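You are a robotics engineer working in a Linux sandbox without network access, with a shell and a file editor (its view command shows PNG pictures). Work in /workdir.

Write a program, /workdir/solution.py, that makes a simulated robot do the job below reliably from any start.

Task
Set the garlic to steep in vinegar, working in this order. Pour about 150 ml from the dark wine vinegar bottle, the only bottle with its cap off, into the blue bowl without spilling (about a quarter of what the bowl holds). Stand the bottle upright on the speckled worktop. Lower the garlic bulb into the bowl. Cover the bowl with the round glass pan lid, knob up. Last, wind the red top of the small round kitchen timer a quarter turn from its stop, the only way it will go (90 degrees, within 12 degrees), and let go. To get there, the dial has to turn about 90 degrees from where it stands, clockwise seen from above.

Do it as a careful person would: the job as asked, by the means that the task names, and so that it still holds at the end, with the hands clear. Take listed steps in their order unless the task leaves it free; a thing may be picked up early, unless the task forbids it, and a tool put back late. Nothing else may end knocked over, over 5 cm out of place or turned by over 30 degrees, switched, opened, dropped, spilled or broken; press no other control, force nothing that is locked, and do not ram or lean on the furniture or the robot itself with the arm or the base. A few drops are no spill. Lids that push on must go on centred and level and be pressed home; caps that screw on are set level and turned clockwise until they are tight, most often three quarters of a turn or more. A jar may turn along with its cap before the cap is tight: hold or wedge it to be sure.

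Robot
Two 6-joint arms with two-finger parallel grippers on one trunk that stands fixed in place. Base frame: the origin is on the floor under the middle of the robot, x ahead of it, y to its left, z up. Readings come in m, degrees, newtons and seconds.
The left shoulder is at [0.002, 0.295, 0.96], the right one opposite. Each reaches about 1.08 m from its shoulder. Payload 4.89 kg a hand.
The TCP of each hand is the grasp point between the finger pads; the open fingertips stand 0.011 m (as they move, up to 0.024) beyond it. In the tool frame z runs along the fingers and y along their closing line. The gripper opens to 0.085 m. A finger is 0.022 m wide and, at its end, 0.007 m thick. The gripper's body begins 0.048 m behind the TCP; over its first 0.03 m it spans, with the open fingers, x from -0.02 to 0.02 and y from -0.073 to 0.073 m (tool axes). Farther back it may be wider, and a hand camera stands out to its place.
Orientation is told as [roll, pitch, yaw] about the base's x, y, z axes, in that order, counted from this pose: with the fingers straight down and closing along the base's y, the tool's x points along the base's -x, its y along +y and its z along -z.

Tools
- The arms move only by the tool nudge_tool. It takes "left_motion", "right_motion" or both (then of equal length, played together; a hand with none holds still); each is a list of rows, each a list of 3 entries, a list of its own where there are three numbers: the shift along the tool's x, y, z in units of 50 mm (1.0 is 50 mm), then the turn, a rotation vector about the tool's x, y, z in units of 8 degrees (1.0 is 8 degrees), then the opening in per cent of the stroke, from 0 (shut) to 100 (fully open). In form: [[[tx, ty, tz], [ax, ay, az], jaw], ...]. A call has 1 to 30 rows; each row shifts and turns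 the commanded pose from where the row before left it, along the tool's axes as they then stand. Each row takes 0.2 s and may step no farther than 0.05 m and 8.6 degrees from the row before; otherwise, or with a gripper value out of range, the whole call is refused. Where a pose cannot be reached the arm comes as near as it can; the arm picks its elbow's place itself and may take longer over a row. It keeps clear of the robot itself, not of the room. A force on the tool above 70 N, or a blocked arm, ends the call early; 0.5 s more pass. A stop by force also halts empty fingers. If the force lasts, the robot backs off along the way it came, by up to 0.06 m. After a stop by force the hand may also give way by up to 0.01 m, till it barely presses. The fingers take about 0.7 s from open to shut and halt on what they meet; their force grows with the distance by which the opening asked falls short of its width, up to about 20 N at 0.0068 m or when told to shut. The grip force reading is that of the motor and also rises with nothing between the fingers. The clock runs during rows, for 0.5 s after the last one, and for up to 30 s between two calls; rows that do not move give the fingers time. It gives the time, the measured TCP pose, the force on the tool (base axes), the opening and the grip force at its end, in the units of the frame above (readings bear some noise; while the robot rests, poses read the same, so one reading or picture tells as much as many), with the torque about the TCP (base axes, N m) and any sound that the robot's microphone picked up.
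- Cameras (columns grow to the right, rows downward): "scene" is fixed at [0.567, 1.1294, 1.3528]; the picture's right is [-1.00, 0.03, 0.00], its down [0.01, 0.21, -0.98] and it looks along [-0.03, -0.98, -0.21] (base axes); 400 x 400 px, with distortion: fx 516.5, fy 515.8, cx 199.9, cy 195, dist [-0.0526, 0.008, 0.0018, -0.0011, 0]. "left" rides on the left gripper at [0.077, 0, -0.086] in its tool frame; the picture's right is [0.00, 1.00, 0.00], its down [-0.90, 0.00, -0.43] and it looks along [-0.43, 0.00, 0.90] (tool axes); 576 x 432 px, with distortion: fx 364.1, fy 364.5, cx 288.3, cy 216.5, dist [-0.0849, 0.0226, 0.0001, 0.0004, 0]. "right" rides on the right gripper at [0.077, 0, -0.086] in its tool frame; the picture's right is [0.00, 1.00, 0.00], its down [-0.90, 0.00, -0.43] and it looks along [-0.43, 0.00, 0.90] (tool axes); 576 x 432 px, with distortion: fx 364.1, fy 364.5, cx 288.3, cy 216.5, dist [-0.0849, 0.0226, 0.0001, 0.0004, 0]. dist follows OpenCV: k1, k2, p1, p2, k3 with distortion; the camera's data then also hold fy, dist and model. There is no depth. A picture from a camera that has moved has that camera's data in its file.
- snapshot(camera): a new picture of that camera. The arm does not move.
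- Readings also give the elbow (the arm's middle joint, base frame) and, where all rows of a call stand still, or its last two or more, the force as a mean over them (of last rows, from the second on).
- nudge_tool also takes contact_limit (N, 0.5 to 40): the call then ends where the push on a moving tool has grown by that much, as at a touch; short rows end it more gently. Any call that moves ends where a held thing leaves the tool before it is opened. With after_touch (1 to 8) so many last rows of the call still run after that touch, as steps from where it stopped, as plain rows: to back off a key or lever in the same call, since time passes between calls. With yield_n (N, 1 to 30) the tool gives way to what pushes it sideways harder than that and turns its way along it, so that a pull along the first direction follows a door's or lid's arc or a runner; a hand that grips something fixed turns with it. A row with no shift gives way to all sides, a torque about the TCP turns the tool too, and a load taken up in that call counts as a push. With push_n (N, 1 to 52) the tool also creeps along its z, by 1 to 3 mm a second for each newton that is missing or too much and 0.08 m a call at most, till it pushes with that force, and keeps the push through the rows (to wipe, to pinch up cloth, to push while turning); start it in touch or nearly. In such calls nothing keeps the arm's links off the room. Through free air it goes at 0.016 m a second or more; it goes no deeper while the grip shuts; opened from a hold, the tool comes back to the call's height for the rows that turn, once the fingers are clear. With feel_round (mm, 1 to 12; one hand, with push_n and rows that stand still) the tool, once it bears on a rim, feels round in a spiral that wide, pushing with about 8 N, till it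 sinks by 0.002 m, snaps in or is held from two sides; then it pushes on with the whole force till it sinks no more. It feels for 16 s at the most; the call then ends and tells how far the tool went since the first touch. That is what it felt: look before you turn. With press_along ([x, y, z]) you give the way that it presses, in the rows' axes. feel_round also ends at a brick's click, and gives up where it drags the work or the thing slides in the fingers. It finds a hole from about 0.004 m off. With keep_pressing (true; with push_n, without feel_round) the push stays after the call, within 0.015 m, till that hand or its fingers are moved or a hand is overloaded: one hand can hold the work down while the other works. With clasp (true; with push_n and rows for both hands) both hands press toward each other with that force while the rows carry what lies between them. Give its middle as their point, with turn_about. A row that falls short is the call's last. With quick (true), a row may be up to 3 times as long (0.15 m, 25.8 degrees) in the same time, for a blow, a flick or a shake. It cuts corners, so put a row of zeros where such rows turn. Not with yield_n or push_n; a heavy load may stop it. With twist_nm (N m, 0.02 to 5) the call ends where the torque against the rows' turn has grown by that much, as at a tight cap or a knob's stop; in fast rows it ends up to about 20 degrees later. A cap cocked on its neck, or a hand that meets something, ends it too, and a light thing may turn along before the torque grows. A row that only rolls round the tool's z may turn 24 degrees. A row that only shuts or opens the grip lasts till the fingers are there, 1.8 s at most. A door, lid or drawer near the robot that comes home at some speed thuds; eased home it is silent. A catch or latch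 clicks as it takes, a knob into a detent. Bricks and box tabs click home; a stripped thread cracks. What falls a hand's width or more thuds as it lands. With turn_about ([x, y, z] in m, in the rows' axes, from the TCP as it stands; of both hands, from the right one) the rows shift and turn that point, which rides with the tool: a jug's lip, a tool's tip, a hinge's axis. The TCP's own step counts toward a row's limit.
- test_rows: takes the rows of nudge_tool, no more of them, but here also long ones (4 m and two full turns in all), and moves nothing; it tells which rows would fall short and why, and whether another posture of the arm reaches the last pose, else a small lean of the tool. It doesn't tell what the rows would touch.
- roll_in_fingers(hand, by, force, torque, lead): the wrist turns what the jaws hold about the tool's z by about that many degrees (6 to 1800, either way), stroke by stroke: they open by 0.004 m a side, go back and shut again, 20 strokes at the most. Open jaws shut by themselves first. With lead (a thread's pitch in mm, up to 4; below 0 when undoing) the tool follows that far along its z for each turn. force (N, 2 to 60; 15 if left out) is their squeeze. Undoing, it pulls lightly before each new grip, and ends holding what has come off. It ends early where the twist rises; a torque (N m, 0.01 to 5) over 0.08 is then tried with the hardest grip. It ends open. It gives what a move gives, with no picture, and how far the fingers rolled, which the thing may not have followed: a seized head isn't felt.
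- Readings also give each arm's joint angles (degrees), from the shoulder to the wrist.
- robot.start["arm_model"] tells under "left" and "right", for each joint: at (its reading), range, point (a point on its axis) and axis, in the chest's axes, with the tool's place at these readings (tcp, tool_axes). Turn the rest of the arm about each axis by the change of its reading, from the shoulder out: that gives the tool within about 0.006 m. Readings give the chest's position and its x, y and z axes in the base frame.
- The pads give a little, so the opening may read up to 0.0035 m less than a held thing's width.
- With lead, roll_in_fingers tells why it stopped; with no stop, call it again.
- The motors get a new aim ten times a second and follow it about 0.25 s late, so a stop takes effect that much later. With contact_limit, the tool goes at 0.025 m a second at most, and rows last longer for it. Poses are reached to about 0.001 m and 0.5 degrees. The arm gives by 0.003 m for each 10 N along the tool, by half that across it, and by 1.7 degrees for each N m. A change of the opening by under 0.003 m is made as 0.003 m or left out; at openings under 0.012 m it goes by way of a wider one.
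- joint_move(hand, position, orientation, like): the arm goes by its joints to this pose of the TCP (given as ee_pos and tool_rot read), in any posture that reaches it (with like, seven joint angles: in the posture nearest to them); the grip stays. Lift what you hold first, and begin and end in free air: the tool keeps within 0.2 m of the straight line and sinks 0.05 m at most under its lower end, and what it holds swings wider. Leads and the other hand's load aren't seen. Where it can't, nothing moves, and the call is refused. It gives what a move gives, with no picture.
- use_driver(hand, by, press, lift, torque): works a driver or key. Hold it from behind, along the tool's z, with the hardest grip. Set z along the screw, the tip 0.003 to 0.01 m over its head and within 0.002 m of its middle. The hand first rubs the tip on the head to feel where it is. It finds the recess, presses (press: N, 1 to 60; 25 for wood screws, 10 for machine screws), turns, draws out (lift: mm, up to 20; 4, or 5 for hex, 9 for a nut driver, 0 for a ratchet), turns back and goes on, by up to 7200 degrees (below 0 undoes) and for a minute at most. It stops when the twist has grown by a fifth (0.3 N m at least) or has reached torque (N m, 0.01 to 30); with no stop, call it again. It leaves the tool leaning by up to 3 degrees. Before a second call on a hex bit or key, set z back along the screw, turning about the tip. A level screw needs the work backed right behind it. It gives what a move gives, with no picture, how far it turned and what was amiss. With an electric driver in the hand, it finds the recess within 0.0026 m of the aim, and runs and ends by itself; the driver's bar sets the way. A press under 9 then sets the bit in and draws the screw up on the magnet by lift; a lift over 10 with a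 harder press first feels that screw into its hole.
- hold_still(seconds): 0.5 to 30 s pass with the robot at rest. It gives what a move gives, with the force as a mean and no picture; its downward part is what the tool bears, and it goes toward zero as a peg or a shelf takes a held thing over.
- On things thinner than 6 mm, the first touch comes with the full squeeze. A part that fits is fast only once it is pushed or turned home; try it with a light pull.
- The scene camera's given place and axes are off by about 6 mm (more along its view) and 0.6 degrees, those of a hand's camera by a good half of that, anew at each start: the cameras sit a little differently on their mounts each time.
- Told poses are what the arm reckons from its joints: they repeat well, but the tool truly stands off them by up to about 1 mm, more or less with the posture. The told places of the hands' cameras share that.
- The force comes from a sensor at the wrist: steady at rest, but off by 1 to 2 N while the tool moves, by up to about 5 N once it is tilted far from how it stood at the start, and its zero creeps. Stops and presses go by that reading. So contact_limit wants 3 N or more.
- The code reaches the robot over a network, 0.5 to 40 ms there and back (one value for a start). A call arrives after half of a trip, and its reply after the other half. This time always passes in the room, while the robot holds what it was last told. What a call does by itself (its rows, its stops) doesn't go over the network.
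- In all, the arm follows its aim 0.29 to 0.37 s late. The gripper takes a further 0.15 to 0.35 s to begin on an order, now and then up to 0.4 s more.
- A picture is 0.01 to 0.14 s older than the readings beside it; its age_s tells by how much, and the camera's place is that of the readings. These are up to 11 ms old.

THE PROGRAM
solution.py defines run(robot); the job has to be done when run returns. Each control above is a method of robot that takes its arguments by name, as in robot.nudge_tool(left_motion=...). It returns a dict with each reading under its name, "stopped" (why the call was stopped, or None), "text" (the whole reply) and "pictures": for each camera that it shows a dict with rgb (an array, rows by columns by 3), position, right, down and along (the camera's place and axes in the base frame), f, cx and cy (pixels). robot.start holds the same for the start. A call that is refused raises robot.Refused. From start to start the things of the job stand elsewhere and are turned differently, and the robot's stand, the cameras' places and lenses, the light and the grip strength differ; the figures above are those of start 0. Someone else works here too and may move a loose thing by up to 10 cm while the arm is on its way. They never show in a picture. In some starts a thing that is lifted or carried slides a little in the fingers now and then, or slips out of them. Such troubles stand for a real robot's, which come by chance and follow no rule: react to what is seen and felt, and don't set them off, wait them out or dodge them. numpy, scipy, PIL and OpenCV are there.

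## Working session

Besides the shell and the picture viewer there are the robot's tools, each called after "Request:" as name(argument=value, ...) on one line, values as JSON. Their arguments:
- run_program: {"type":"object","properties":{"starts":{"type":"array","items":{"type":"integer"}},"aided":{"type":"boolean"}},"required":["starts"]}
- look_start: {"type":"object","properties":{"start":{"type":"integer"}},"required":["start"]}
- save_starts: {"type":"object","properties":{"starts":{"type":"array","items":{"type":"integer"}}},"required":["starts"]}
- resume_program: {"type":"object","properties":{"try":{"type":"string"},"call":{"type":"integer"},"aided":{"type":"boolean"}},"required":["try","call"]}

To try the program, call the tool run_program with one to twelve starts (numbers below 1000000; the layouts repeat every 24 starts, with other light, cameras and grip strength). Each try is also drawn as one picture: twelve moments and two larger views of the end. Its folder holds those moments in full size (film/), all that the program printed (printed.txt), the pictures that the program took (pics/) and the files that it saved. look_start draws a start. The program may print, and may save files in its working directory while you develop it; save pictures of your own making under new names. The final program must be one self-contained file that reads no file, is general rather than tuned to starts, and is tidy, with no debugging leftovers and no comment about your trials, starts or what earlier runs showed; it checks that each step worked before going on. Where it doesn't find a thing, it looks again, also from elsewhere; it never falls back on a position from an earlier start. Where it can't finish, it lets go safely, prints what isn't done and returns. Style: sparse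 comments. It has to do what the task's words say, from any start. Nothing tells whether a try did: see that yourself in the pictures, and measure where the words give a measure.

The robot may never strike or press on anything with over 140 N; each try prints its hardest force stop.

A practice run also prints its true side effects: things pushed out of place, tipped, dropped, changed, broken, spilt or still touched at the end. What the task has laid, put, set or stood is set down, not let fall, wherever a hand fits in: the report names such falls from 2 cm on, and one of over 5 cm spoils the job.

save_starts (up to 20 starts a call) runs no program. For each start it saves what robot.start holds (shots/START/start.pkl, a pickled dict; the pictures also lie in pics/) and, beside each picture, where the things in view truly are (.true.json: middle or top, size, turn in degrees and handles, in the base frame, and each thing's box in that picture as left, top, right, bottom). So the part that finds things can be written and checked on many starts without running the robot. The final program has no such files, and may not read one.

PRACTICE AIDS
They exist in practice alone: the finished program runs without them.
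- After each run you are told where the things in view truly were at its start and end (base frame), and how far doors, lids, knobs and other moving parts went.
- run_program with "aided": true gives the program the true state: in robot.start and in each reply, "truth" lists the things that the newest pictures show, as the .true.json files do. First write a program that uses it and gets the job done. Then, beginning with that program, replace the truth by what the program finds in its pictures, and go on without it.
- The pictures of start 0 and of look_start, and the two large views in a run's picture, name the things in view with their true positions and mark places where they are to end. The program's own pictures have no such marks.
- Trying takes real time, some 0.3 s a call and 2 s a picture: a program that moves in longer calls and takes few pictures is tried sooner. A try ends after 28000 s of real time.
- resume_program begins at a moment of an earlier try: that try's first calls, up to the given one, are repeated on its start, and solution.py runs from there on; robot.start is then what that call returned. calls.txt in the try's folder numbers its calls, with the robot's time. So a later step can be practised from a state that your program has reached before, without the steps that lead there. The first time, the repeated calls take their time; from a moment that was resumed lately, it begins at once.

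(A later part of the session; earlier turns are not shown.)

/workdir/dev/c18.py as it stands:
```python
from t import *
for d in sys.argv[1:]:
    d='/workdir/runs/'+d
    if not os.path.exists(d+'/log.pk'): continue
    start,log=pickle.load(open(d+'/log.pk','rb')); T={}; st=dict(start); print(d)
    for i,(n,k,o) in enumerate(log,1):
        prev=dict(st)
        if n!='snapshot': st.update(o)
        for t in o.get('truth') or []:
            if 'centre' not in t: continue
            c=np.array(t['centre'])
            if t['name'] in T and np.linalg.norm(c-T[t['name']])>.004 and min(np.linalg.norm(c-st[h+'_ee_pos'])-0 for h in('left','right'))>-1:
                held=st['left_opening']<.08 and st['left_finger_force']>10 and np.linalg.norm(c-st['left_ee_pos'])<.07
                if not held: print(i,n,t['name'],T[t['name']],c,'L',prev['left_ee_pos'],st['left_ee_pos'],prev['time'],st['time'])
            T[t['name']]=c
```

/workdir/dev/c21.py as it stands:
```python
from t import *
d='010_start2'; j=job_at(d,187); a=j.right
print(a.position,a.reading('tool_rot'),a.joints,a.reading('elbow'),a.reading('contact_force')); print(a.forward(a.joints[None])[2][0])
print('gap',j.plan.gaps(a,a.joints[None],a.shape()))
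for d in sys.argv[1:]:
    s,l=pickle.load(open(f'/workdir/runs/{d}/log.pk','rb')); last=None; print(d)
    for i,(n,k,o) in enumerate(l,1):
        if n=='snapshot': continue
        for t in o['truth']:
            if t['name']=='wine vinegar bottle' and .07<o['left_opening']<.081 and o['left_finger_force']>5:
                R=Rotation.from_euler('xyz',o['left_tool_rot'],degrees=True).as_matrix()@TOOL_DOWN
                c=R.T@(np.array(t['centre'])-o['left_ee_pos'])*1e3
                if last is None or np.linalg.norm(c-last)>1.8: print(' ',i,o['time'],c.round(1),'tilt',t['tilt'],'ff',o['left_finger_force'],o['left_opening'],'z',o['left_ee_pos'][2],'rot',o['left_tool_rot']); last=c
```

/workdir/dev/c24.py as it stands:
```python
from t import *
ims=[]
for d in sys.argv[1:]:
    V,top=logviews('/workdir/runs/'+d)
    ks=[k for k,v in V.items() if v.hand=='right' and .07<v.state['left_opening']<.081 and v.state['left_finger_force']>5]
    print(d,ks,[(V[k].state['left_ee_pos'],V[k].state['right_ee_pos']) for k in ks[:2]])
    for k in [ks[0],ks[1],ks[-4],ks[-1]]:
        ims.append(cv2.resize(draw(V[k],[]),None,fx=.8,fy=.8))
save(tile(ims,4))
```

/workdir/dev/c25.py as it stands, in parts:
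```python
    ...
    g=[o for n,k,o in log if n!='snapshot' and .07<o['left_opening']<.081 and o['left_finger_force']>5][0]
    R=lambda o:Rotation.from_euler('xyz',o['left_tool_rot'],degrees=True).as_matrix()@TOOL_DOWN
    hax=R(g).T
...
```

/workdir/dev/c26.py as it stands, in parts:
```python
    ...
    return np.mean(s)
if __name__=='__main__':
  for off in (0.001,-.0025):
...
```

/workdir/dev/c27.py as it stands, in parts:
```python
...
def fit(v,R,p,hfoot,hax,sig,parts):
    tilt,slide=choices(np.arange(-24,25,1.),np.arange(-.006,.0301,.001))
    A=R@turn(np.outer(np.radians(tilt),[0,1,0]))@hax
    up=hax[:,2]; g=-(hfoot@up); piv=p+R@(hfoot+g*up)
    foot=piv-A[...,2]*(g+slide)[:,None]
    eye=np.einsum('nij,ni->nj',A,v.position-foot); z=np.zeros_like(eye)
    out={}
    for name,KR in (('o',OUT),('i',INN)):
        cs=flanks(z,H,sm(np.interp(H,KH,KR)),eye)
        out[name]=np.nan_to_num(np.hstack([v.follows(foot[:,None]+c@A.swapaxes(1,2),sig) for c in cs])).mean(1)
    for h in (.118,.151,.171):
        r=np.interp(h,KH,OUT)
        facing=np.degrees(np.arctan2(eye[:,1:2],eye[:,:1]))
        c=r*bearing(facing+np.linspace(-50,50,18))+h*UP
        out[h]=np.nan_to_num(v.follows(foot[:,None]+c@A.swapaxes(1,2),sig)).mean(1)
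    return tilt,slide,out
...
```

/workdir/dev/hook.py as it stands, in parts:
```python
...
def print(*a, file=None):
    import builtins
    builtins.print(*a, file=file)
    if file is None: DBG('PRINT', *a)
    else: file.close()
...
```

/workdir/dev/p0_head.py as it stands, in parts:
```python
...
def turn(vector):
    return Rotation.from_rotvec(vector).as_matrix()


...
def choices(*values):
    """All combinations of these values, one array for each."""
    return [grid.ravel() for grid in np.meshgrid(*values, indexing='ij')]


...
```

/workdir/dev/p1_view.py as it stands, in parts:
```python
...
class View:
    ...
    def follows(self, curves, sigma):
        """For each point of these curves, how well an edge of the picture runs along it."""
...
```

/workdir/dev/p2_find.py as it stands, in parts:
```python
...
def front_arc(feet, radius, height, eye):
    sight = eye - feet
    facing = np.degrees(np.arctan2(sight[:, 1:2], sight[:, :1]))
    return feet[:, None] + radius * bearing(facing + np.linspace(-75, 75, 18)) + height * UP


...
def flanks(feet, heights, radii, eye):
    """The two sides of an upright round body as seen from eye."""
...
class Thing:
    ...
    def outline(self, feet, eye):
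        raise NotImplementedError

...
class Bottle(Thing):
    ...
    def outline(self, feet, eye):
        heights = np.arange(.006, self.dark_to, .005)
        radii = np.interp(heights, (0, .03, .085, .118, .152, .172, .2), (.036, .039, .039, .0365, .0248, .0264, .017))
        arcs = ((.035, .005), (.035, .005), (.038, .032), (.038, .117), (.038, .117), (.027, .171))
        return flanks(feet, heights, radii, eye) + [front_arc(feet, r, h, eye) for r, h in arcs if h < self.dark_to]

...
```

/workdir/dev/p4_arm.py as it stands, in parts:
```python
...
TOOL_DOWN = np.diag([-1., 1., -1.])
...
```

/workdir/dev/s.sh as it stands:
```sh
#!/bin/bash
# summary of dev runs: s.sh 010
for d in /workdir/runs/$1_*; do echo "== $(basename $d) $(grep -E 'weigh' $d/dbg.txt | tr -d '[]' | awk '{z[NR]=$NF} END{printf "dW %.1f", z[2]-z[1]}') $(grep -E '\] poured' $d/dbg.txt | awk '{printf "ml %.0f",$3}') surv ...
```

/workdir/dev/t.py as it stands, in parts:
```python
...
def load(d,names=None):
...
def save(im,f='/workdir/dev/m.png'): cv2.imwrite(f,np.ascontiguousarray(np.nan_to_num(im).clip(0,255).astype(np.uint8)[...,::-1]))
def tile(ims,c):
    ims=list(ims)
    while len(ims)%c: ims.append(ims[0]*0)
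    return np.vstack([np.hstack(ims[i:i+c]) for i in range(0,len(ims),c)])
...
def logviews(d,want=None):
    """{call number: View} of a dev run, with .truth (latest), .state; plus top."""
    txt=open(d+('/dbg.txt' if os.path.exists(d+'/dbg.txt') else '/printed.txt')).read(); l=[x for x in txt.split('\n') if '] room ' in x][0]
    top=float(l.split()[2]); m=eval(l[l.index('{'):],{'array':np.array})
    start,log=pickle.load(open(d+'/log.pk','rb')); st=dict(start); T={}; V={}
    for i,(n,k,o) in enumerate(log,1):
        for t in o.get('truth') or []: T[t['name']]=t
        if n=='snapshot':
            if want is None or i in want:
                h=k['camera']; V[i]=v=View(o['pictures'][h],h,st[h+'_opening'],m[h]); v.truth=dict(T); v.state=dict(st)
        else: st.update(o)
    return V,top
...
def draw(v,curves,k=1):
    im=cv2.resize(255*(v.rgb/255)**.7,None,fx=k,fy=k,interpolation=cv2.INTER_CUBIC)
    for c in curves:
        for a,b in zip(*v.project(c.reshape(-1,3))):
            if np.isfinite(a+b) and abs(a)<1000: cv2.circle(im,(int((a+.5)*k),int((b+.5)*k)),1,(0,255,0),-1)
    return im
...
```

Request:
run_program(starts=[22,23,1,3,10], aided=true)

```text
start 22: the program ran to its end; ended at 283 s after 182 calls; force stops 0; side effects: none; picture: runs/012_start22/film.png
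truly, at the start (base frame, m): wine vinegar bottle middle [0.804, 0.11, 1.071], turned -159.0 degrees; cereal bowl middle [0.56, -0.14, 0.979], turned -90.0 degrees; corner worktop top [0.68, -0.24, 0.945], turned -90.0 degrees; garlic bulb middle [0.701, 0.09, 0.973], turned 107.0 degrees; saucepan lid middle [0.488, 0.071, 0.974], turned -85.0 degrees; dial middle [0.416, -0.247, 0.993], turned to 0.0 degrees (shut 0.0, open 355.0); back large ring knob middle [0.39, 0.195, 0.872], turned to 0.0 degrees (shut 0.0, open 150.0); kitchen timer middle [0.416, -0.247, 0.962], turned -67.0 degrees; bicarbonate lid middle [0.728, -0.05, 1.061], turned -162.0 degrees; walnut oil bottle cap middle [0.822, 0.01, 1.195], turned -134.0 degrees; back small ring knob middle [0.39, 0.31, 0.872], turned to 0.0 degrees (shut 0.0, open 150.0); bicarbonate tub middle [0.728, -0.05, 1.004], turned -162.0 degrees; mixer lid middle [0.72, -0.37, 1.26], turned -90.0 degrees; cider vinegar bottle cap middle [0.876, 0.115, 1.166], turned -99.0 degrees; mixer jug middle [0.668, -0.37, 1.129], turned -90.0 degrees; walnut oil bottle middle [0.822, 0.01, 1.075], turned -134.0 degrees
truly, at the end (base frame, m): wine vinegar bottle middle [0.781, 0.108, 1.071], turned -151.0 degrees; cereal bowl middle [0.56, -0.14, 0.979], turned -90.0 degrees; corner worktop top [0.68, -0.24, 0.945], turned -90.0 degrees; garlic bulb middle [0.557, -0.14, 0.981], turned 78.0 degrees; saucepan lid middle [0.56, -0.142, 1.042], turned -65.0 degrees; dial middle [0.417, -0.248, 0.993], turned to 88.9 degrees (shut 0.0, open 355.0); jug mixer plug middle [0.47, -0.628, 1.1], turned -180.0 degrees; mixer lid middle [0.72, -0.37, 1.26], turned -90.0 degrees; mixer jug middle [0.668, -0.37, 1.129], turned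 -90.0 degrees; mixer dial middle [0.529, -0.43, 0.989], turned to 0.0 degrees (shut 0.0, open 90.0); kitchen timer middle [0.417, -0.248, 0.962], turned -69.0 degrees; jug mixer cord middle [0.523, -0.584, 0.972]; jug mixer middle [0.694, -0.37, 1.101], turned -90.0 degrees; cider vinegar bottle cap middle [0.876, 0.115, 1.166], turned -99.0 degrees
truly, parts that move: dial turns from 0 (shut) to 355 (open) degrees: 0 at the start, 0 to 89.7 on the way, 88.9 at the end; back large ring knob turns from 0 (shut) to 150 (open) degrees: 0 at the start, 0 to 0 on the way, 0 at the end; back small ring knob turns from 0 (shut) to 150 (open) degrees: 0 at the start, 0 to 0 on the way, 0 at the end; front small ring knob turns from 0 (shut) to 150 (open) degrees: 0 at the start, 0 to 0 on the way, 0 at the end; mixer dial turns from 0 (shut) to 90 (open) degrees: 0 at the start, 0 to 0 on the way, 0 at the end; top corner unit drawer slides from 0 (shut) to 475 (open) mm: 0 at the start, 0 to 0 on the way, 0 at the end
Done: about 148 ml poured, timer wound by 92 degrees
cpu 52 calls 182 rss 588

start 23: the program ran to its end; ended at 378 s after 220 calls; force stops 0; side effects: none; picture: runs/012_start23/film.png
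truly, at the start (base frame, m): wine vinegar bottle middle [0.743, 0.068, 1.071], turned 92.0 degrees; cereal bowl middle [0.56, -0.19, 0.979], turned -90.0 degrees; corner worktop top [0.68, -0.29, 0.945], turned -90.0 degrees; garlic bulb middle [0.651, 0.011, 0.973], turned -54.0 degrees; saucepan lid middle [0.5, -0.01, 0.974], turned -90.0 degrees; dial middle [0.431, -0.345, 0.993], turned to 0.0 degrees (shut 0.0, open 355.0); front large ring knob middle [0.39, 0.49, 0.872], turned to 0.0 degrees (shut 0.0, open 150.0); mixer lid middle [0.72, -0.42, 1.26], turned -90.0 degrees; kitchen timer middle [0.431, -0.345, 0.962], turned 29.0 degrees; front small ring knob middle [0.39, 0.375, 0.872], turned to 0.0 degrees (shut 0.0, open 150.0); mixer jug middle [0.667, -0.42, 1.129], turned -90.0 degrees; mixer dial middle [0.529, -0.48, 0.989], turned to 0.0 degrees (shut 0.0, open 90.0); jug mixer plug middle [0.47, -0.678, 1.1], turned 180.0 degrees; back small ring knob middle [0.39, 0.26, 0.872], turned to 0.0 degrees (shut 0.0, open 150.0)
truly, at the end (base frame, m): wine vinegar bottle middle [0.745, 0.012, 1.071], turned 92.0 degrees; cereal bowl middle [0.56, -0.19, 0.979], turned -90.0 degrees; corner worktop top [0.68, -0.29, 0.945], turned -90.0 degrees; garlic bulb middle [0.559, -0.192, 0.981], turned -72.0 degrees; saucepan lid middle [0.56, -0.191, 1.042], turned -110.0 degrees; dial middle [0.431, -0.345, 0.993], turned to 90.6 degrees (shut 0.0, open 355.0); mixer lid middle [0.72, -0.42, 1.26], turned -90.0 degrees; mixer jug middle [0.667, -0.42, 1.129], turned -90.0 degrees; kitchen timer middle [0.431, -0.345, 0.962], turned 29.0 degrees; mixer dial middle [0.529, -0.48, 0.989], turned to 0.0 degrees (shut 0.0, open 90.0); jug mixer plug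 middle [0.47, -0.678, 1.1], turned 180.0 degrees; jug mixer cord middle [0.523, -0.634, 0.972]; jug mixer middle [0.694, -0.42, 1.101], turned -90.0 degrees; back small ring knob middle [0.39, 0.26, 0.872], turned to 0.0 degrees (shut 0.0, open 150.0); back large ring knob middle [0.39, 0.145, 0.872], turned to 0.0 degrees (shut 0.0, open 150.0)
truly, parts that move: dial turns from 0 (shut) to 355 (open) degrees: 0 at the start, 0 to 91.3 on the way, 90.6 at the end; front large ring knob turns from 0 (shut) to 150 (open) degrees: 0 at the start, 0 to 0 on the way, 0 at the end; front small ring knob turns from 0 (shut) to 150 (open) degrees: 0 at the start, 0 to 0 on the way, 0 at the end; mixer dial turns from 0 (shut) to 90 (open) degrees: 0 at the start, 0 to 0 on the way, 0 at the end; back small ring knob turns from 0 (shut) to 150 (open) degrees: 0 at the start, 0 to 0 on the way, 0 at the end; back large ring knob turns from 0 (shut) to 150 (open) degrees: 0 at the start, 0 to 0 on the way, 0 at the end; top corner unit drawer slides from 0 (shut) to 475 (open) mm: 0 at the start, 0 to 0 on the way, 0 at the end
Done: about 145 ml poured, timer wound by 92 degrees
cpu 136 calls 220 rss 858

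start 1: the program ran to its end; ended at 291 s after 184 calls; force stops 0; side effects: none; picture: runs/012_start1/film.png
truly, at the start (base frame, m): wine vinegar bottle middle [0.759, 0.11, 1.071], turned -88.0 degrees; cereal bowl middle [0.56, -0.14, 0.979], turned -90.0 degrees; corner worktop top [0.68, -0.24, 0.945], turned -90.0 degrees; garlic bulb middle [0.657, 0.054, 0.973], turned 155.0 degrees; saucepan lid middle [0.486, 0.07, 0.974], turned -160.0 degrees; dial middle [0.423, -0.326, 0.993], turned to 0.0 degrees (shut 0.0, open 355.0); mixer lid middle [0.72, -0.37, 1.26], turned -90.0 degrees; kitchen timer middle [0.423, -0.326, 0.962], turned -25.0 degrees; mixer jug middle [0.667, -0.37, 1.129], turned -90.0 degrees; mixer dial middle [0.529, -0.43, 0.989], turned to 0.0 degrees (shut 0.0, open 90.0); jug mixer plug middle [0.47, -0.628, 1.1], turned 180.0 degrees; jug mixer middle [0.694, -0.37, 1.101], turned -90.0 degrees
truly, at the end (base frame, m): wine vinegar bottle middle [0.749, 0.061, 1.071], turned -78.0 degrees; cereal bowl middle [0.56, -0.14, 0.979], turned -90.0 degrees; corner worktop top [0.68, -0.24, 0.945], turned -90.0 degrees; garlic bulb middle [0.559, -0.141, 0.981], turned 135.0 degrees; saucepan lid middle [0.56, -0.141, 1.042], turned 150.0 degrees; dial middle [0.423, -0.326, 0.993], turned to 91.1 degrees (shut 0.0, open 355.0); jug mixer plug middle [0.47, -0.628, 1.1], turned 180.0 degrees; mixer lid middle [0.72, -0.37, 1.26], turned -90.0 degrees; mixer jug middle [0.667, -0.37, 1.129], turned -90.0 degrees; mixer dial middle [0.529, -0.43, 0.989], turned to 0.0 degrees (shut 0.0, open 90.0); kitchen timer middle [0.423, -0.326, 0.962], turned -26.0 degrees; jug mixer cord middle [0.523, -0.584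, 0.972]; jug mixer middle [0.694, -0.37, 1.101], turned -90.0 degrees; cider vinegar bottle cap middle [0.876, 0.115, 1.166], turned -99.0 degrees
truly, parts that move: dial turns from 0 (shut) to 355 (open) degrees: 0 at the start, 0 to 91.8 on the way, 91.1 at the end; mixer dial turns from 0 (shut) to 90 (open) degrees: 0 at the start, 0 to 0 on the way, 0 at the end; back small ring knob turns from 0 (shut) to 150 (open) degrees: 0 at the start, 0 to 0 on the way, 0 at the end; back large ring knob turns from 0 (shut) to 150 (open) degrees: 0 at the start, 0 to 0 on the way, 0 at the end; front small ring knob turns from 0 (shut) to 150 (open) degrees: 0 at the start, 0 to 0 on the way, 0 at the end; top corner unit drawer slides from 0 (shut) to 475 (open) mm: 0 at the start, 0 to 0 on the way, 0 at the end; second corner unit drawer slides from 0 (shut) to 475 (open) mm: 0 at the start, 0 to 0 on the way, 0 at the end
Done: about 157 ml poured, timer wound by 92 degrees
cpu 50 calls 184 rss 567

start 3: the program ran to its end; ended at 296 s after 195 calls; force stops 0; side effects: none; picture: runs/012_start3/film.png
truly, at the start (base frame, m): wine vinegar bottle middle [0.804, 0.11, 1.071], turned -159.0 degrees; cereal bowl middle [0.485, -0.145, 0.979], turned 4.0 degrees; corner worktop top [0.68, -0.24, 0.945], turned -90.0 degrees; garlic bulb middle [0.762, 0.025, 0.973], turned -90.0 degrees; saucepan lid middle [0.5, 0.04, 0.974], turned -90.0 degrees; dial middle [0.443, -0.424, 0.993], turned to 0.0 degrees (shut 0.0, open 355.0); mixer lid middle [0.72, -0.37, 1.26], turned -90.0 degrees; mixer jug middle [0.668, -0.37, 1.129], turned -90.0 degrees; kitchen timer middle [0.443, -0.424, 0.962], turned -179.0 degrees
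truly, at the end (base frame, m): wine vinegar bottle middle [0.64, -0.109, 1.071], turned 171.0 degrees; cereal bowl middle [0.485, -0.145, 0.979], turned 4.0 degrees; corner worktop top [0.68, -0.24, 0.945], turned -90.0 degrees; garlic bulb middle [0.483, -0.146, 0.981], turned -110.0 degrees; saucepan lid middle [0.484, -0.147, 1.042], turned -110.0 degrees; dial middle [0.442, -0.423, 0.993], turned to 91.1 degrees (shut 0.0, open 355.0); jug mixer plug middle [0.47, -0.628, 1.1], turned -180.0 degrees; mixer lid middle [0.72, -0.37, 1.26], turned -90.0 degrees; mixer jug middle [0.668, -0.37, 1.129], turned -90.0 degrees; mixer dial middle [0.529, -0.43, 0.989], turned to 0.0 degrees (shut 0.0, open 90.0); kitchen timer middle [0.442, -0.423, 0.962], turned -179.0 degrees; jug mixer cord middle [0.523, -0.584, 0.972]; jug mixer middle [0.694, -0.37, 1.101], turned -90.0 degrees; cider vinegar bottle cap middle [0.876, 0.115, 1.166], turned -99.0 degrees
truly, parts that move: dial turns from 0 (shut) to 355 (open) degrees: 0 at the start, 0 to 91.8 on the way, 91.1 at the end; back large ring knob turns from 0 (shut) to 150 (open) degrees: 0 at the start, 0 to 0 on the way, 0 at the end; mixer dial turns from 0 (shut) to 90 (open) degrees: 0 at the start, 0 to 0 on the way, 0 at the end; back small ring knob turns from 0 (shut) to 150 (open) degrees: 0 at the start, 0 to 0 on the way, 0 at the end; front small ring knob turns from 0 (shut) to 150 (open) degrees: 0 at the start, 0 to 0 on the way, 0 at the end; top corner unit drawer slides from 0 (shut) to 475 (open) mm: 0 at the start, 0 to 0 on the way, 0 at the end; oven temperature dial turns from 0 (shut) to 260 (open) degrees: 0 at the start, 0 to 0 on the way, 0 at the end; second corner unit drawer slides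 from 0 (shut) to 475 (open) mm: 0 at the start, 0 to 0 on the way, 0 at the end
Done: about 159 ml poured, timer wound by 92 degrees
cpu 50 calls 195 rss 562

start 10: the program ran to its end; ended at 283 s after 186 calls; force stops 0; side effects: none; picture: runs/012_start10/film.png
truly, at the start (base frame, m): wine vinegar bottle middle [0.854, 0.06, 1.071], turned -159.0 degrees; cereal bowl middle [0.64, -0.201, 0.979], turned 2.0 degrees; corner worktop top [0.73, -0.29, 0.945], turned -90.0 degrees; garlic bulb middle [0.721, -0.012, 0.973], turned 75.0 degrees; saucepan lid middle [0.562, 0.013, 0.974], turned -78.0 degrees; dial middle [0.477, -0.331, 0.993], turned to 0.0 degrees (shut 0.0, open 355.0); back large ring knob middle [0.44, 0.145, 0.872], turned to 0.0 degrees (shut 0.0, open 150.0); back small ring knob middle [0.44, 0.26, 0.872], turned to 0.0 degrees (shut 0.0, open 150.0); kitchen timer middle [0.477, -0.331, 0.962], turned 170.0 degrees
truly, at the end (base frame, m): wine vinegar bottle middle [0.82, 0.046, 1.071], turned -153.0 degrees; cereal bowl middle [0.64, -0.201, 0.979], turned 2.0 degrees; corner worktop top [0.73, -0.29, 0.945], turned -90.0 degrees; garlic bulb middle [0.638, -0.203, 0.981], turned 59.0 degrees; saucepan lid middle [0.639, -0.198, 1.042], turned -76.0 degrees; dial middle [0.476, -0.33, 0.993], turned to 90.9 degrees (shut 0.0, open 355.0); kitchen timer middle [0.476, -0.33, 0.962], turned 170.0 degrees; jug mixer plug middle [0.52, -0.678, 1.1], turned 180.0 degrees; mixer lid middle [0.77, -0.42, 1.26], turned -90.0 degrees; mixer dial middle [0.579, -0.48, 0.989], turned to 0.0 degrees (shut 0.0, open 90.0); mixer jug middle [0.717, -0.42, 1.129], turned -90.0 degrees; jug mixer cord middle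 [0.573, -0.634, 0.972]
truly, parts that move: dial turns from 0 (shut) to 355 (open) degrees: 0 at the start, 0 to 91.6 on the way, 90.9 at the end; back large ring knob turns from 0 (shut) to 150 (open) degrees: 0 at the start, 0 to 0 on the way, 0 at the end; back small ring knob turns from 0 (shut) to 150 (open) degrees: 0 at the start, 0 to 0 on the way, 0 at the end; front small ring knob turns from 0 (shut) to 150 (open) degrees: 0 at the start, 0 to 0 on the way, 0 at the end; mixer dial turns from 0 (shut) to 90 (open) degrees: 0 at the start, 0 to 0 on the way, 0 at the end; top corner unit drawer slides from 0 (shut) to 475 (open) mm: 0 at the start, 0 to 0 on the way, 0 at the end
Done: about 150 ml poured, timer wound by 92 degrees
cpu 53 calls 186 rss 566
```

```bash
cd /workdir/dev; ./s.sh 012; python3 c18.py 012_start22 012_start23 012_start1 012_start3 012_start10 | cut -c1-200; python3 c21.py 012_start22 012_start23 012_start1 012_start3 012_start10 | tail -n +7| cut -c1-160; grep -v "tilt [0-9]" ../runs/012_start23/dbg.txt | tail -n +8 | cut -c1-170; python3 c24.py 012_start22 012_start23 012_start3 012_start10 >/dev/null
```

```text
== 012_start1 dW 3.0 ml 157 survey 0.77 0.72 0.5 0.78 0.8  gaps 0.0288 0.0236 0.0592 0.0548  pour 0.0192  minroute 0.0042 above -0.0002 0.0009 0.0003  searches 0
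== 012_start10 dW 1.8 ml 150 survey 0.81 0.86 0.56 0.87 0.88  gaps 0.0206 0.0304 0.0592 0.0347  pour 0.0174  minroute -0.0035 above 0.003 -0.0 0.0069  searches 0
== 012_start22 dW 0.4 ml 148 survey 0.67 0.72 0.59 0.8 0.88  gaps 0.019 0.0217 0.0592 0.0419  pour 0.0208  minroute 0.0037 above 0.0015 0.0023 0.0001  searches 0
== 012_start23 dW 1.2 ml 145 survey 0.45 0.81 0.51 0.8 0.83 0.49 0.85 0.55 0.85 0.93  gaps 0.0472 0.0304 0.0592 0.0563  pour 0.0147  minroute 0.0024 above 0.0002 -0.0009 0.0002  searches 1
== 012_start3 dW 2.2 ml 159 survey 0.73 0.73 0.63 0.81 0.87  gaps 0.0212 0.0304 0.0592 0.0227  pour 0.0138  minroute 0.0037 above 0.0001 -0.0005 0.0002  searches 1
/workdir/runs/012_start22
144 nudge_tool garlic bulb [ 0.56  -0.143  0.983] [ 0.557 -0.14   0.981] L [0.5581, -0.1416, 0.9865] [0.5582, -0.1416, 0.9865] 215.3 216.6
/workdir/runs/012_start23
155 nudge_tool garlic bulb [0.651 0.011 0.973] [0.644 0.041 0.973] L [0.6266, 0.0192, 1.0699] [0.6325, 0.0178, 1.0464] 266.7 269.1
/workdir/runs/012_start1
/workdir/runs/012_start3
130 nudge_tool garlic bulb [0.762 0.025 0.973] [0.736 0.092 0.973] L [0.6835, 0.0705, 1.0584] [0.6986, 0.0623, 1.0411] 185.0 187.5
/workdir/runs/012_start10
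 [ 0.4402 -0.511   1.2443]]
gap [-0.0119]
012_start22
  39 91.3 [28.5  0.1 -7.6] tilt 0 ff 22.2 0.0776 z 1.0416 rot [0.1, 70.1, 160.0]
  96 134.4 [27.   0.2 -9.7] tilt 82 ff 19.7 0.0764 z 1.072 rot [-87.3, 7.9, 85.1]
012_start23
  70 170.7 [28.3 -0.6 -9.9] tilt 0 ff 41.5 0.0776 z 1.041 rot [-0.2, 69.9, 154.7]
012_start1
  39 92.9 [28.4  0.2 -7.9] tilt 0 ff 42.4 0.0775 z 1.0416 rot [-1.2, 70.0, 153.6]
  52 115.3 [29.8  1.3 -8.6] tilt 64 ff 42.7 0.0775 z 1.079 rot [-81.0, 23.7, 96.9]
  118 169.0 [28.4 -0.5 -7.7] tilt 0 ff 42.4 0.0775 z 1.0807 rot [-0.7, 69.9, 164.3]
012_start3
  39 91.7 [28.4  0.5 -8.4] tilt 0 ff 40.5 0.0775 z 1.0414 rot [1.1, 70.3, 166.1]
012_start10
  39 90.9 [28.2  0.6 -7.6] tilt 0 ff 39.9 0.0776 z 1.0419 rot [0.3, 69.8, 165.3]
  115 148.1 [25.7 -0.1 -6.6] tilt 1 ff 38.3 0.0772 z 1.1196 rot [0.8, 70.0, 171.1]
[60] survey garlic 0.55 [0.6507 0.0108 0.945 ] TRUE [0.651, 0.011, 0.973] 0 
[60] survey lid 0.85 [ 0.5    -0.0104  0.945 ] TRUE [0.5, -0.01, 0.974] 0 
[60] survey timer 0.93 [ 0.4304 -0.345   0.945 ] TRUE [0.431, -0.345, 0.993] None 0.0
[60] room 0.9450373944642046 {'left': array([ 0.0015, -0.002 ,  0.0086, -0.002 ,  0.0094,  0.0009]), 'right': array([ 0.0025,  0.0024,  0.0064, -0.0056,  0.0003, -0.0022]
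[60] watch 48 0.13 0.3 0.0343 [ -6. -15.  91.  82.  80. -53.]
[60] route right 103 gap 0.0343 ends [0.0805 0.0343] len 0.14 zmax 1.291
[62] spot bowl 1 0.72 [ 0.5592 -0.1912  0.945 ] moved 0.9 home 0.72 TRUE [0.56, -0.19, 0.979] 0 
[62] route left 103 gap 0.0738 ends [0.1653 0.0738] len 0.23 zmax 1.249
[64] spot bottle 1 0.45 [0.7431 0.067  0.945 ] moved 1.9 home 0.45 TRUE [0.743, 0.068, 1.071] 0 
[66] spot bottle 1 0.45 [0.7435 0.067  0.945 ] moved 1.6 home 0.45 TRUE [0.743, 0.068, 1.071] 0 
[68] spot bottle 1 0.47 [0.7465 0.0655 0.945 ] moved 2.4 home 0.47 TRUE [0.743, 0.068, 1.071] 0 
[68] grasp bottle gap 0.0472 q [ 14.  26.  82.  -2. -80.  -4.] TRUE [0.743, 0.068, 1.071] 0 
[70]   opening 0.0776 F [0.6 3.3 1.4] off [-0.7874 -0.5452 -0.0374]
[71]   lifted 0.0776 F [ 1.1  2.4 -9.8] M [-0.15  0.31 -0.29] TRUE [0.743, 0.069, 1.083] 0 
[71] pour plan -35.0 -0.01 0.0 gap 0.0147 [[  28.   23.   76.  -12.  -83.   -3.]
 [  34.   25.   90.   21. -109.  -80.]]
[71] route left 101 gap 0.0024 ends [0.0024 0.022 ] len 0.55 zmax 1.275
[72] watch 48 0.13 0.3 0.0349 [ -6. -15.  91.  82.  80. -53.]
[72] route right 103 gap 0.0336 ends [0.0336 0.0349] len 0.0 zmax 1.245
[74] spot bowl 1 0.69 [ 0.5588 -0.1916  0.945 ] moved 0.6 home 0.7 TRUE [0.56, -0.19, 0.979] 0 
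[76] weigh None None [ 1.4  2.6 -9.6]
[141] weigh None None [ 1.5  3.  -8.4]
[141] poured 145.05087919943486 F [ 1.5  3.  -8.4]
[141] route right 103 gap 0.0354 ends [0.0354 0.08  ] len 0.14 zmax 1.29
[142] stand 90 [0.748 0.012 0.945] cost 0.22 best before reach 0.21
[142] route left 99 gap 0.0215 ends [0.0216 0.0249] len 0.24 zmax 1.146
[144] set down bottle True above 0.0002 F [ 1.   3.3 -6.3]
[147] spot bottle 1 0.39 [0.7487 0.0083 0.945 ] moved 4.3 home 0.39 TRUE [0.745, 0.012, 1.071] 0 
[147] route left 103 gap 0.0641 ends [0.0641 0.1727] len 0.29 zmax 1.26
[150] route left 103 gap 0.067 ends [0.1025 0.0737] len 0.37 zmax 1.28
[152] spot garlic 1 0.61 [0.6515 0.0112 0.945 ] moved 0.9 home 0.61 TRUE [0.651, 0.011, 0.973] 0 
[154] spot garlic 1 0.53 [0.6518 0.0108 0.945 ] moved 1.1 home 0.54 TRUE [0.651, 0.011, 0.973] 0 
[156] spot garlic 1 0.56 [0.6452 0.0403 0.945 ] moved 30.0 home 0.1 TRUE [0.644, 0.041, 0.973] 0 
[157] route left 101 gap 0.0714 ends [0.0714 0.0964] len 0.07 zmax 1.118
[159] route left 102 gap 0.0732 ends [0.0959 0.0762] len 0.13 zmax 1.118
[161] spot garlic 2 0.46 [0.6444 0.0403 0.945 ] moved 30.2 home 0.07 TRUE [0.644, 0.041, 0.973] 0 
[161] route left 103 gap 0.0762 ends [0.0766 0.0853] len 0.05 zmax 1.118
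[163] spot garlic 1 0.61 [0.6452 0.0403 0.945 ] moved 0.8 home 0.61 TRUE [0.644, 0.041, 0.973] 0 
[165] spot garlic 1 0.5 [0.6452 0.0403 0.945 ] moved 0.8 home 0.5 TRUE [0.644, 0.041, 0.973] 0 
[167] spot garlic 1 0.47 [0.6452 0.0399 0.945 ] moved 0.9 home 0.47 TRUE [0.644, 0.041, 0.973] 0 
[169] spot garlic 1 0.37 [0.6455 0.0399 0.945 ] moved 1.2 home 0.36 TRUE [0.644, 0.041, 0.973] 0 
[169] grasp garlic gap 0.0304 q [ 22.  24.  91. 129.  91.   2.] TRUE [0.644, 0.041, 0.973] 0 
[171]   opening 0.0521 F [0.5 1.2 0.8] off [ 0.146   0.0553 -0.6701]
[172]   lifted 0.0521 F [ 0.7  0.7 -0.7] M [-0.1   0.12 -0.01] TRUE [0.645, 0.041, 0.985] 0 
[173] route left 99 gap 0.0489 ends [0.0646 0.0622] len 0.24 zmax 1.106
[175] spot bowl 1 0.46 [ 0.5589 -0.1897  0.945 ] moved 1.9 home 0.49 TRUE [0.56, -0.19, 0.979] 0 
[177] spot bowl 1 0.24 [ 0.5574 -0.1871  0.945 ] moved 4.7 home 0.42 TRUE [0.56, -0.19, 0.979] 0 
[179] spot bowl 1 0.43 [ 0.5618 -0.1905  0.945 ] moved 3.1 home 0.4 TRUE [0.56, -0.19, 0.979] 0 
[181] set down garlic True above -0.0009 F [0.6 0.7 0.6]
[184] spot garlic 1 0.73 [ 0.5616 -0.1945  0.953 ] moved 3.5 home 0.76 TRUE [0.559, -0.192, 0.981] 0 
[184] route left 101 gap 0.0562 ends [0.0562 0.0934] len 0.19 zmax 1.114
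[186] spot lid 1 0.78 [ 0.5   -0.01   0.945] moved 0.4 home 0.78 TRUE [0.5, -0.01, 0.974] 0 
[188] spot lid 1 0.72 [ 0.5004 -0.01    0.945 ] moved 0.6 home 0.72 TRUE [0.5, -0.01, 0.974] 0 
[190] spot lid 1 0.77 [ 0.5    -0.0104  0.945 ] moved 0.0 home 0.77 TRUE [0.5, -0.01, 0.974] 0 
[192] spot lid 1 0.73 [ 0.5   -0.01   0.945] moved 0.4 home 0.74 TRUE [0.5, -0.01, 0.974] 0 
[192] grasp lid gap 0.0592 q [ 32.  13.  99. 122.  90.   2.] TRUE [0.5, -0.01, 0.974] 0 
[194]   opening 0.0409 F [0.9 0.5 0.7] off [0.4031 0.6054 0.2841]
[195]   lifted 0.0409 F [ 0.4  0.6 -3.6] M [-0.09  0.09 -0.01] TRUE [0.5, -0.01, 0.986] 0 
[196] route left 69 gap 0.0165 ends [0.0338 0.0165] len 0.26 zmax 1.113
[198] spot bowl 1 0.47 [ 0.56   -0.1902  0.945 ] moved 1.8 home 0.47 TRUE [0.56, -0.19, 0.979] 0 
[200] spot bowl 1 0.35 [ 0.5585 -0.188   0.945 ] moved 3.6 home 0.36 TRUE [0.56, -0.19, 0.979] 0 
[201] set down lid True above 0.0002 F [ 0.2  0.  -1.4]
[204] spot lid 1 0.66 [ 0.5597 -0.1905  1.013 ] moved 1.4 home 0.66 TRUE [0.56, -0.191, 1.042] 0 
[205] spot bowl 1 0.67 [ 0.5596 -0.1897  0.945 ] moved 2.0 home 0.69 TRUE [0.56, -0.19, 0.979] 0 
[205] route left 86 gap 0.0559 ends [0.0889 0.103 ] len 0.5 zmax 1.28
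[206] timer gaps [0.0563 0.0626 0.0635 0.0625]
[206] timer gaps [0.0563 0.0626 0.0635 0.0625]
[206] route right 103 gap 0.0561 ends [0.08   0.0563] len 0.21 zmax 1.29
[208] spot timer 1 0.9 [ 0.43   -0.3454  0.945 ] moved 0.6 home 0.9 TRUE [0.431, -0.345, 0.993] None 0.0
[210] spot timer 1 0.92 [ 0.43  -0.345  0.945] moved 0.4 home 0.92 TRUE [0.431, -0.345, 0.993] None 0.0
[212] spot timer 1 0.79 [ 0.4293 -0.3458  0.945 ] moved 1.4 home 0.8 TRUE [0.431, -0.345, 0.993] None 0.0
[212] grasp timer gap 0.0563 q [ -9. -16. 124. 108.  90. -59.] TRUE [0.431, -0.345, 0.993] None 0.0
[214]   opening 0.0619 F [-0.3 -0.1  0.3] off [-0.      0.4    -0.0374]
[217] wound None 92.00003614004754 0 F [-1.3  0.1  9.7] M [0.06 0.01 0.02] TRUE [0.431, -0.345, 0.993] None 91.3
[219] route right 103 gap 0.0611 ends [0.0646 0.08  ] len 0.22 zmax 1.29
[220] PRINT Done: about 145 ml poured, timer wound by 92 degrees
[220] PRINT cpu 136 calls 220 rss 858
```

View /workdir/dev/m.png

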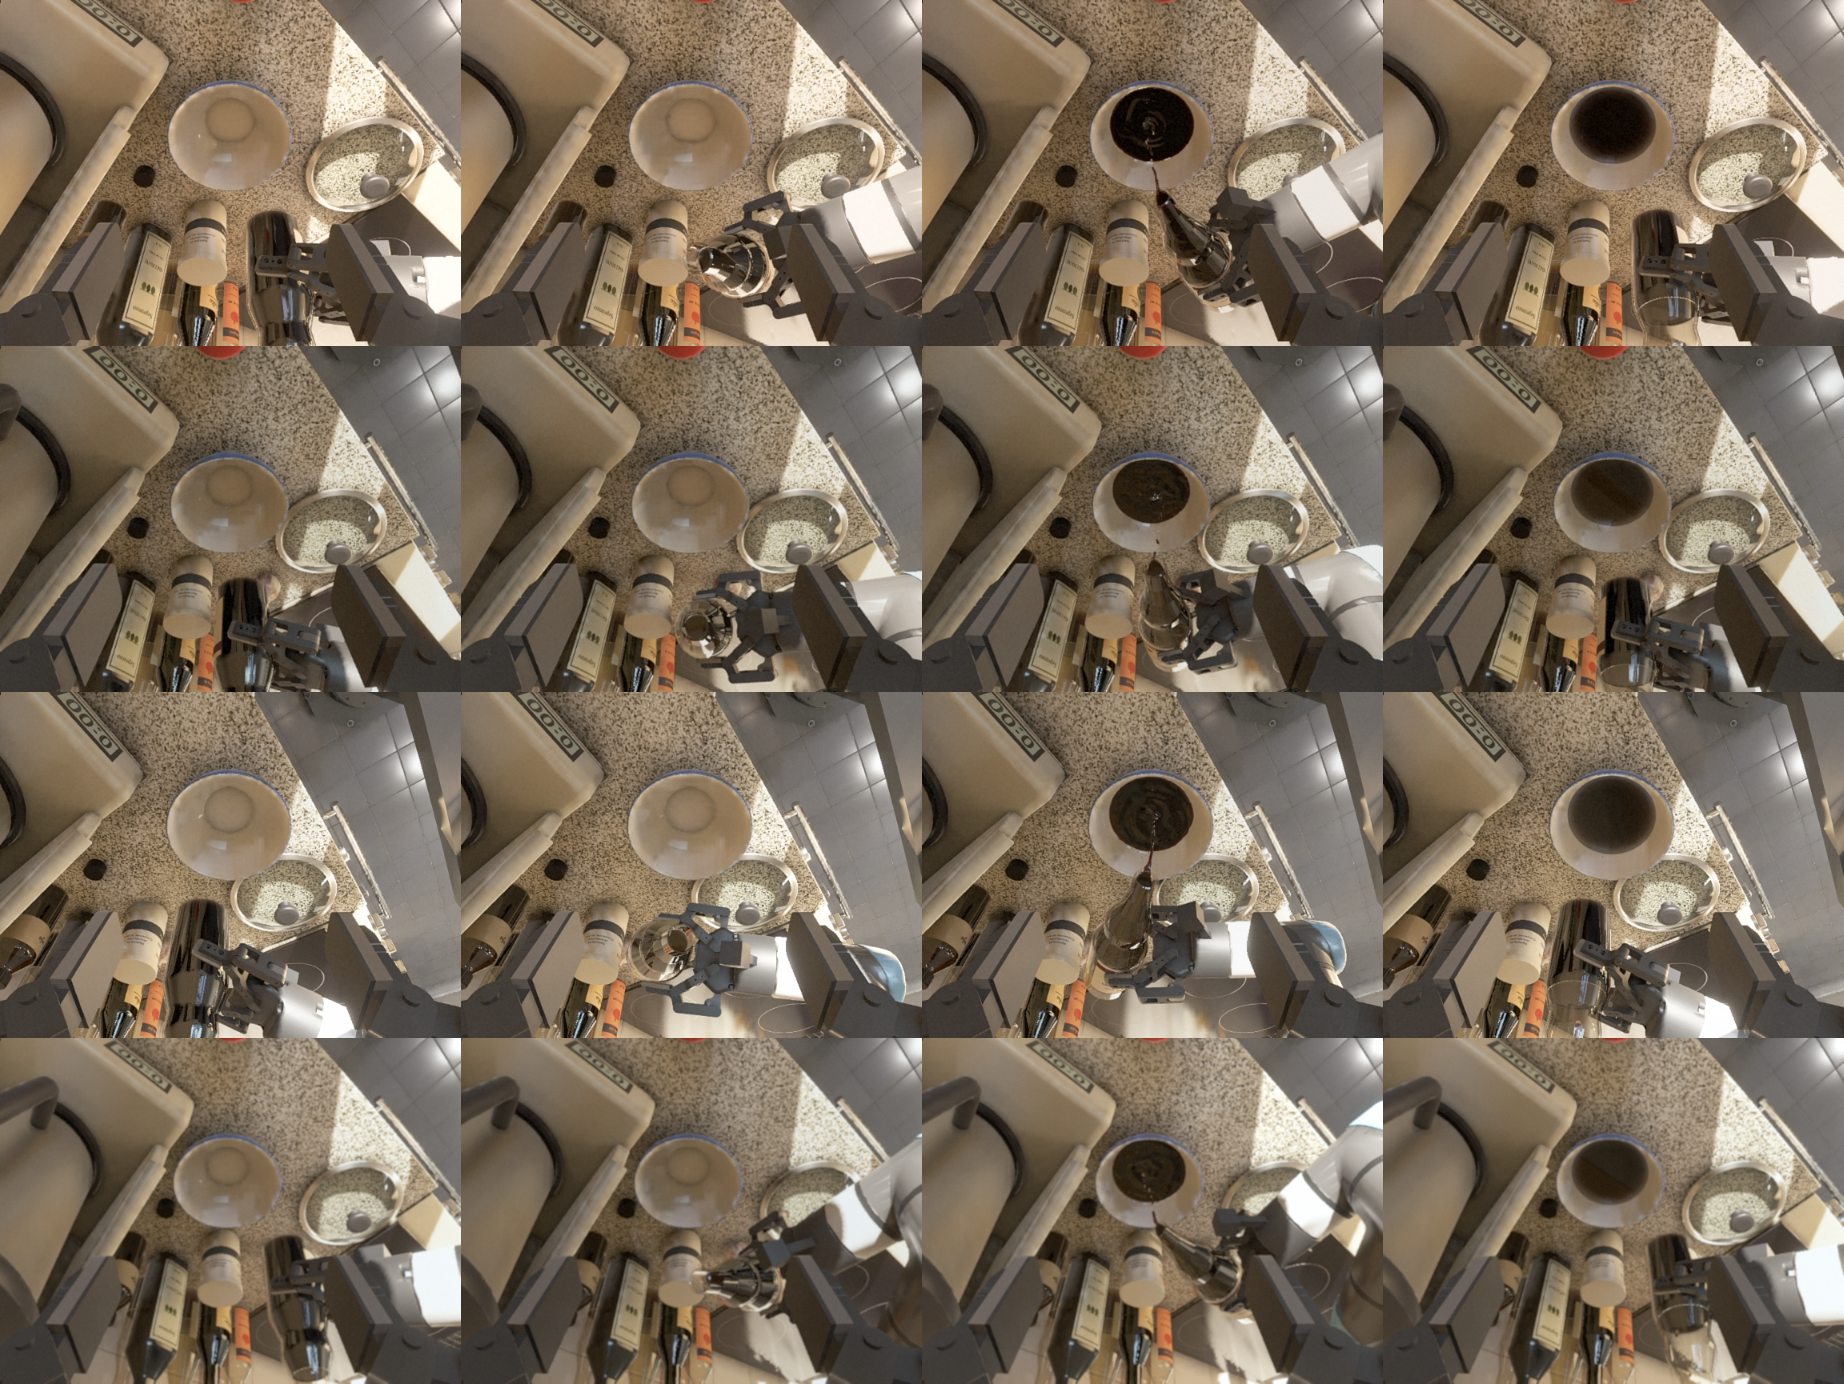

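```bash
cd /workdir/dev; cat > c31.py <<'E'
from t import *
D=[]
for d in sorted(glob.glob('/workdir/runs/012_*')):
    V,top=logviews(d)
    ks=[k for k,v in V.items() if v.hand=='right' and .07<v.state['left_opening']<.081 and v.state['left_finger_force']>5]
    start,log=pickle.load(open(d+'/log.pk','rb'))
    g=[o for n,k,o in log if n!='snapshot' and .07<o['left_opening']<.081 and o['left_finger_force']>5][0]
    R=lambda o:Rotation.from_euler('xyz',o['left_tool_rot'],degrees=True).as_matrix()@TOOL_DOWN
    hax=R(g).T
    for k in ks:
        v=V[k]; A=R(v.state)@hax
        c=np.array(v.truth['wine vinegar bottle']['centre']); 
        foot=c-.126*A[:,2]
        D.append((d[-7:],k,v,foot,A,R(v.state),np.array(v.state['left_ee_pos']),np.degrees(np.arccos(A[2,2]))))
def fit(v,R,p,hfoot,hax,sig,out):
    tilt,slide=choices(np.arange(-24,25,1.),np.arange(-.006,.0241,.002))
    A=R@turn(np.outer(np.radians(tilt),[0,1,0]))@hax
    up=hax[:,2]; g=-(hfoot@up); piv=p+R@(hfoot+g*up)
    foot=piv-A[...,2]*(g+slide)[:,None]
    eye=np.einsum('nij,ni->nj',A,v.position-foot); z=np.zeros_like(eye)
    sc=np.nan_to_num(np.hstack([v.follows(foot[:,None]+c@A.swapaxes(1,2),sig) for c in out(z,eye)])).mean(1)
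    b=sc.argmax(); far=abs(tilt-tilt[b])>4.5
    return tilt[b],round(slide[b]*1e3),sc[b].round(2),(sc[far].max()/sc[b]).round(2),[foot[b]+c@A[b].T for c in out(z[:1],eye[b])]
B=Bottle()
def o1(z,e): B.dark_to=.2; return B.outline(z,e)
def o2(z,e): B.dark_to=.13; return B.outline(z,e)
def o3(z,e):
    h=np.arange(.006,.12,.004); return flanks(z,h,np.interp(h,(0,.03,.085,.118),(.036,.039,.039,.0365)),e)+[front_arc(z,.035,.005,e)]
if __name__=='__main__':
  ims=[]
  for a,k,v,foot,A,R,p,t in D:
    if t<5:
        r=[fit(v,R,p,R.T@(foot-p),R.T@A,s,o) for o in (o1,o2,o3) for s in (1.2,)]
        print(a,k,round(t),[tuple(map(float,x[:4])) for x in r])
        ims.append(draw(v,r[2][4],2)[400:,400:860])
  save(tile(ims,4))
E
python3 c31.py
```

```text
_start1 43 0 [(1.0, 2.0, 0.57, 0.76), (1.0, 2.0, 0.68, 0.84), (-5.0, 0.0, 0.54, 0.91)]
_start1 114 0 [(2.0, 2.0, 0.53, 0.85), (1.0, 2.0, 0.67, 0.85), (-6.0, 0.0, 0.52, 0.85)]
start10 43 0 [(0.0, -2.0, 0.42, 0.95), (-1.0, -2.0, 0.44, 0.91), (-12.0, -2.0, 0.51, 0.99)]
start10 116 0 [(5.0, 8.0, 0.38, 0.95), (-4.0, 0.0, 0.44, 0.97), (-11.0, -4.0, 0.55, 0.93)]
start22 43 0 [(0.0, -2.0, 0.47, 0.91), (0.0, -2.0, 0.5, 0.98), (1.0, 2.0, 0.6, 0.97)]
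start22 112 1 [(0.0, -2.0, 0.44, 0.85), (-1.0, -2.0, 0.53, 0.78), (-5.0, -2.0, 0.58, 0.94)]
start23 74 0 [(1.0, -2.0, 0.4, 0.95), (7.0, -2.0, 0.48, 0.99), (7.0, 0.0, 0.68, 0.93)]
start23 139 0 [(-1.0, 0.0, 0.39, 0.93), (-1.0, 0.0, 0.49, 0.96), (7.0, 0.0, 0.7, 0.91)]
_start3 43 0 [(2.0, 0.0, 0.52, 0.8), (2.0, -2.0, 0.55, 0.79), (2.0, 2.0, 0.72, 0.95)]
_start3 116 0 [(0.0, -2.0, 0.44, 0.87), (1.0, -2.0, 0.51, 0.99), (-2.0, 2.0, 0.73, 0.93)]
```

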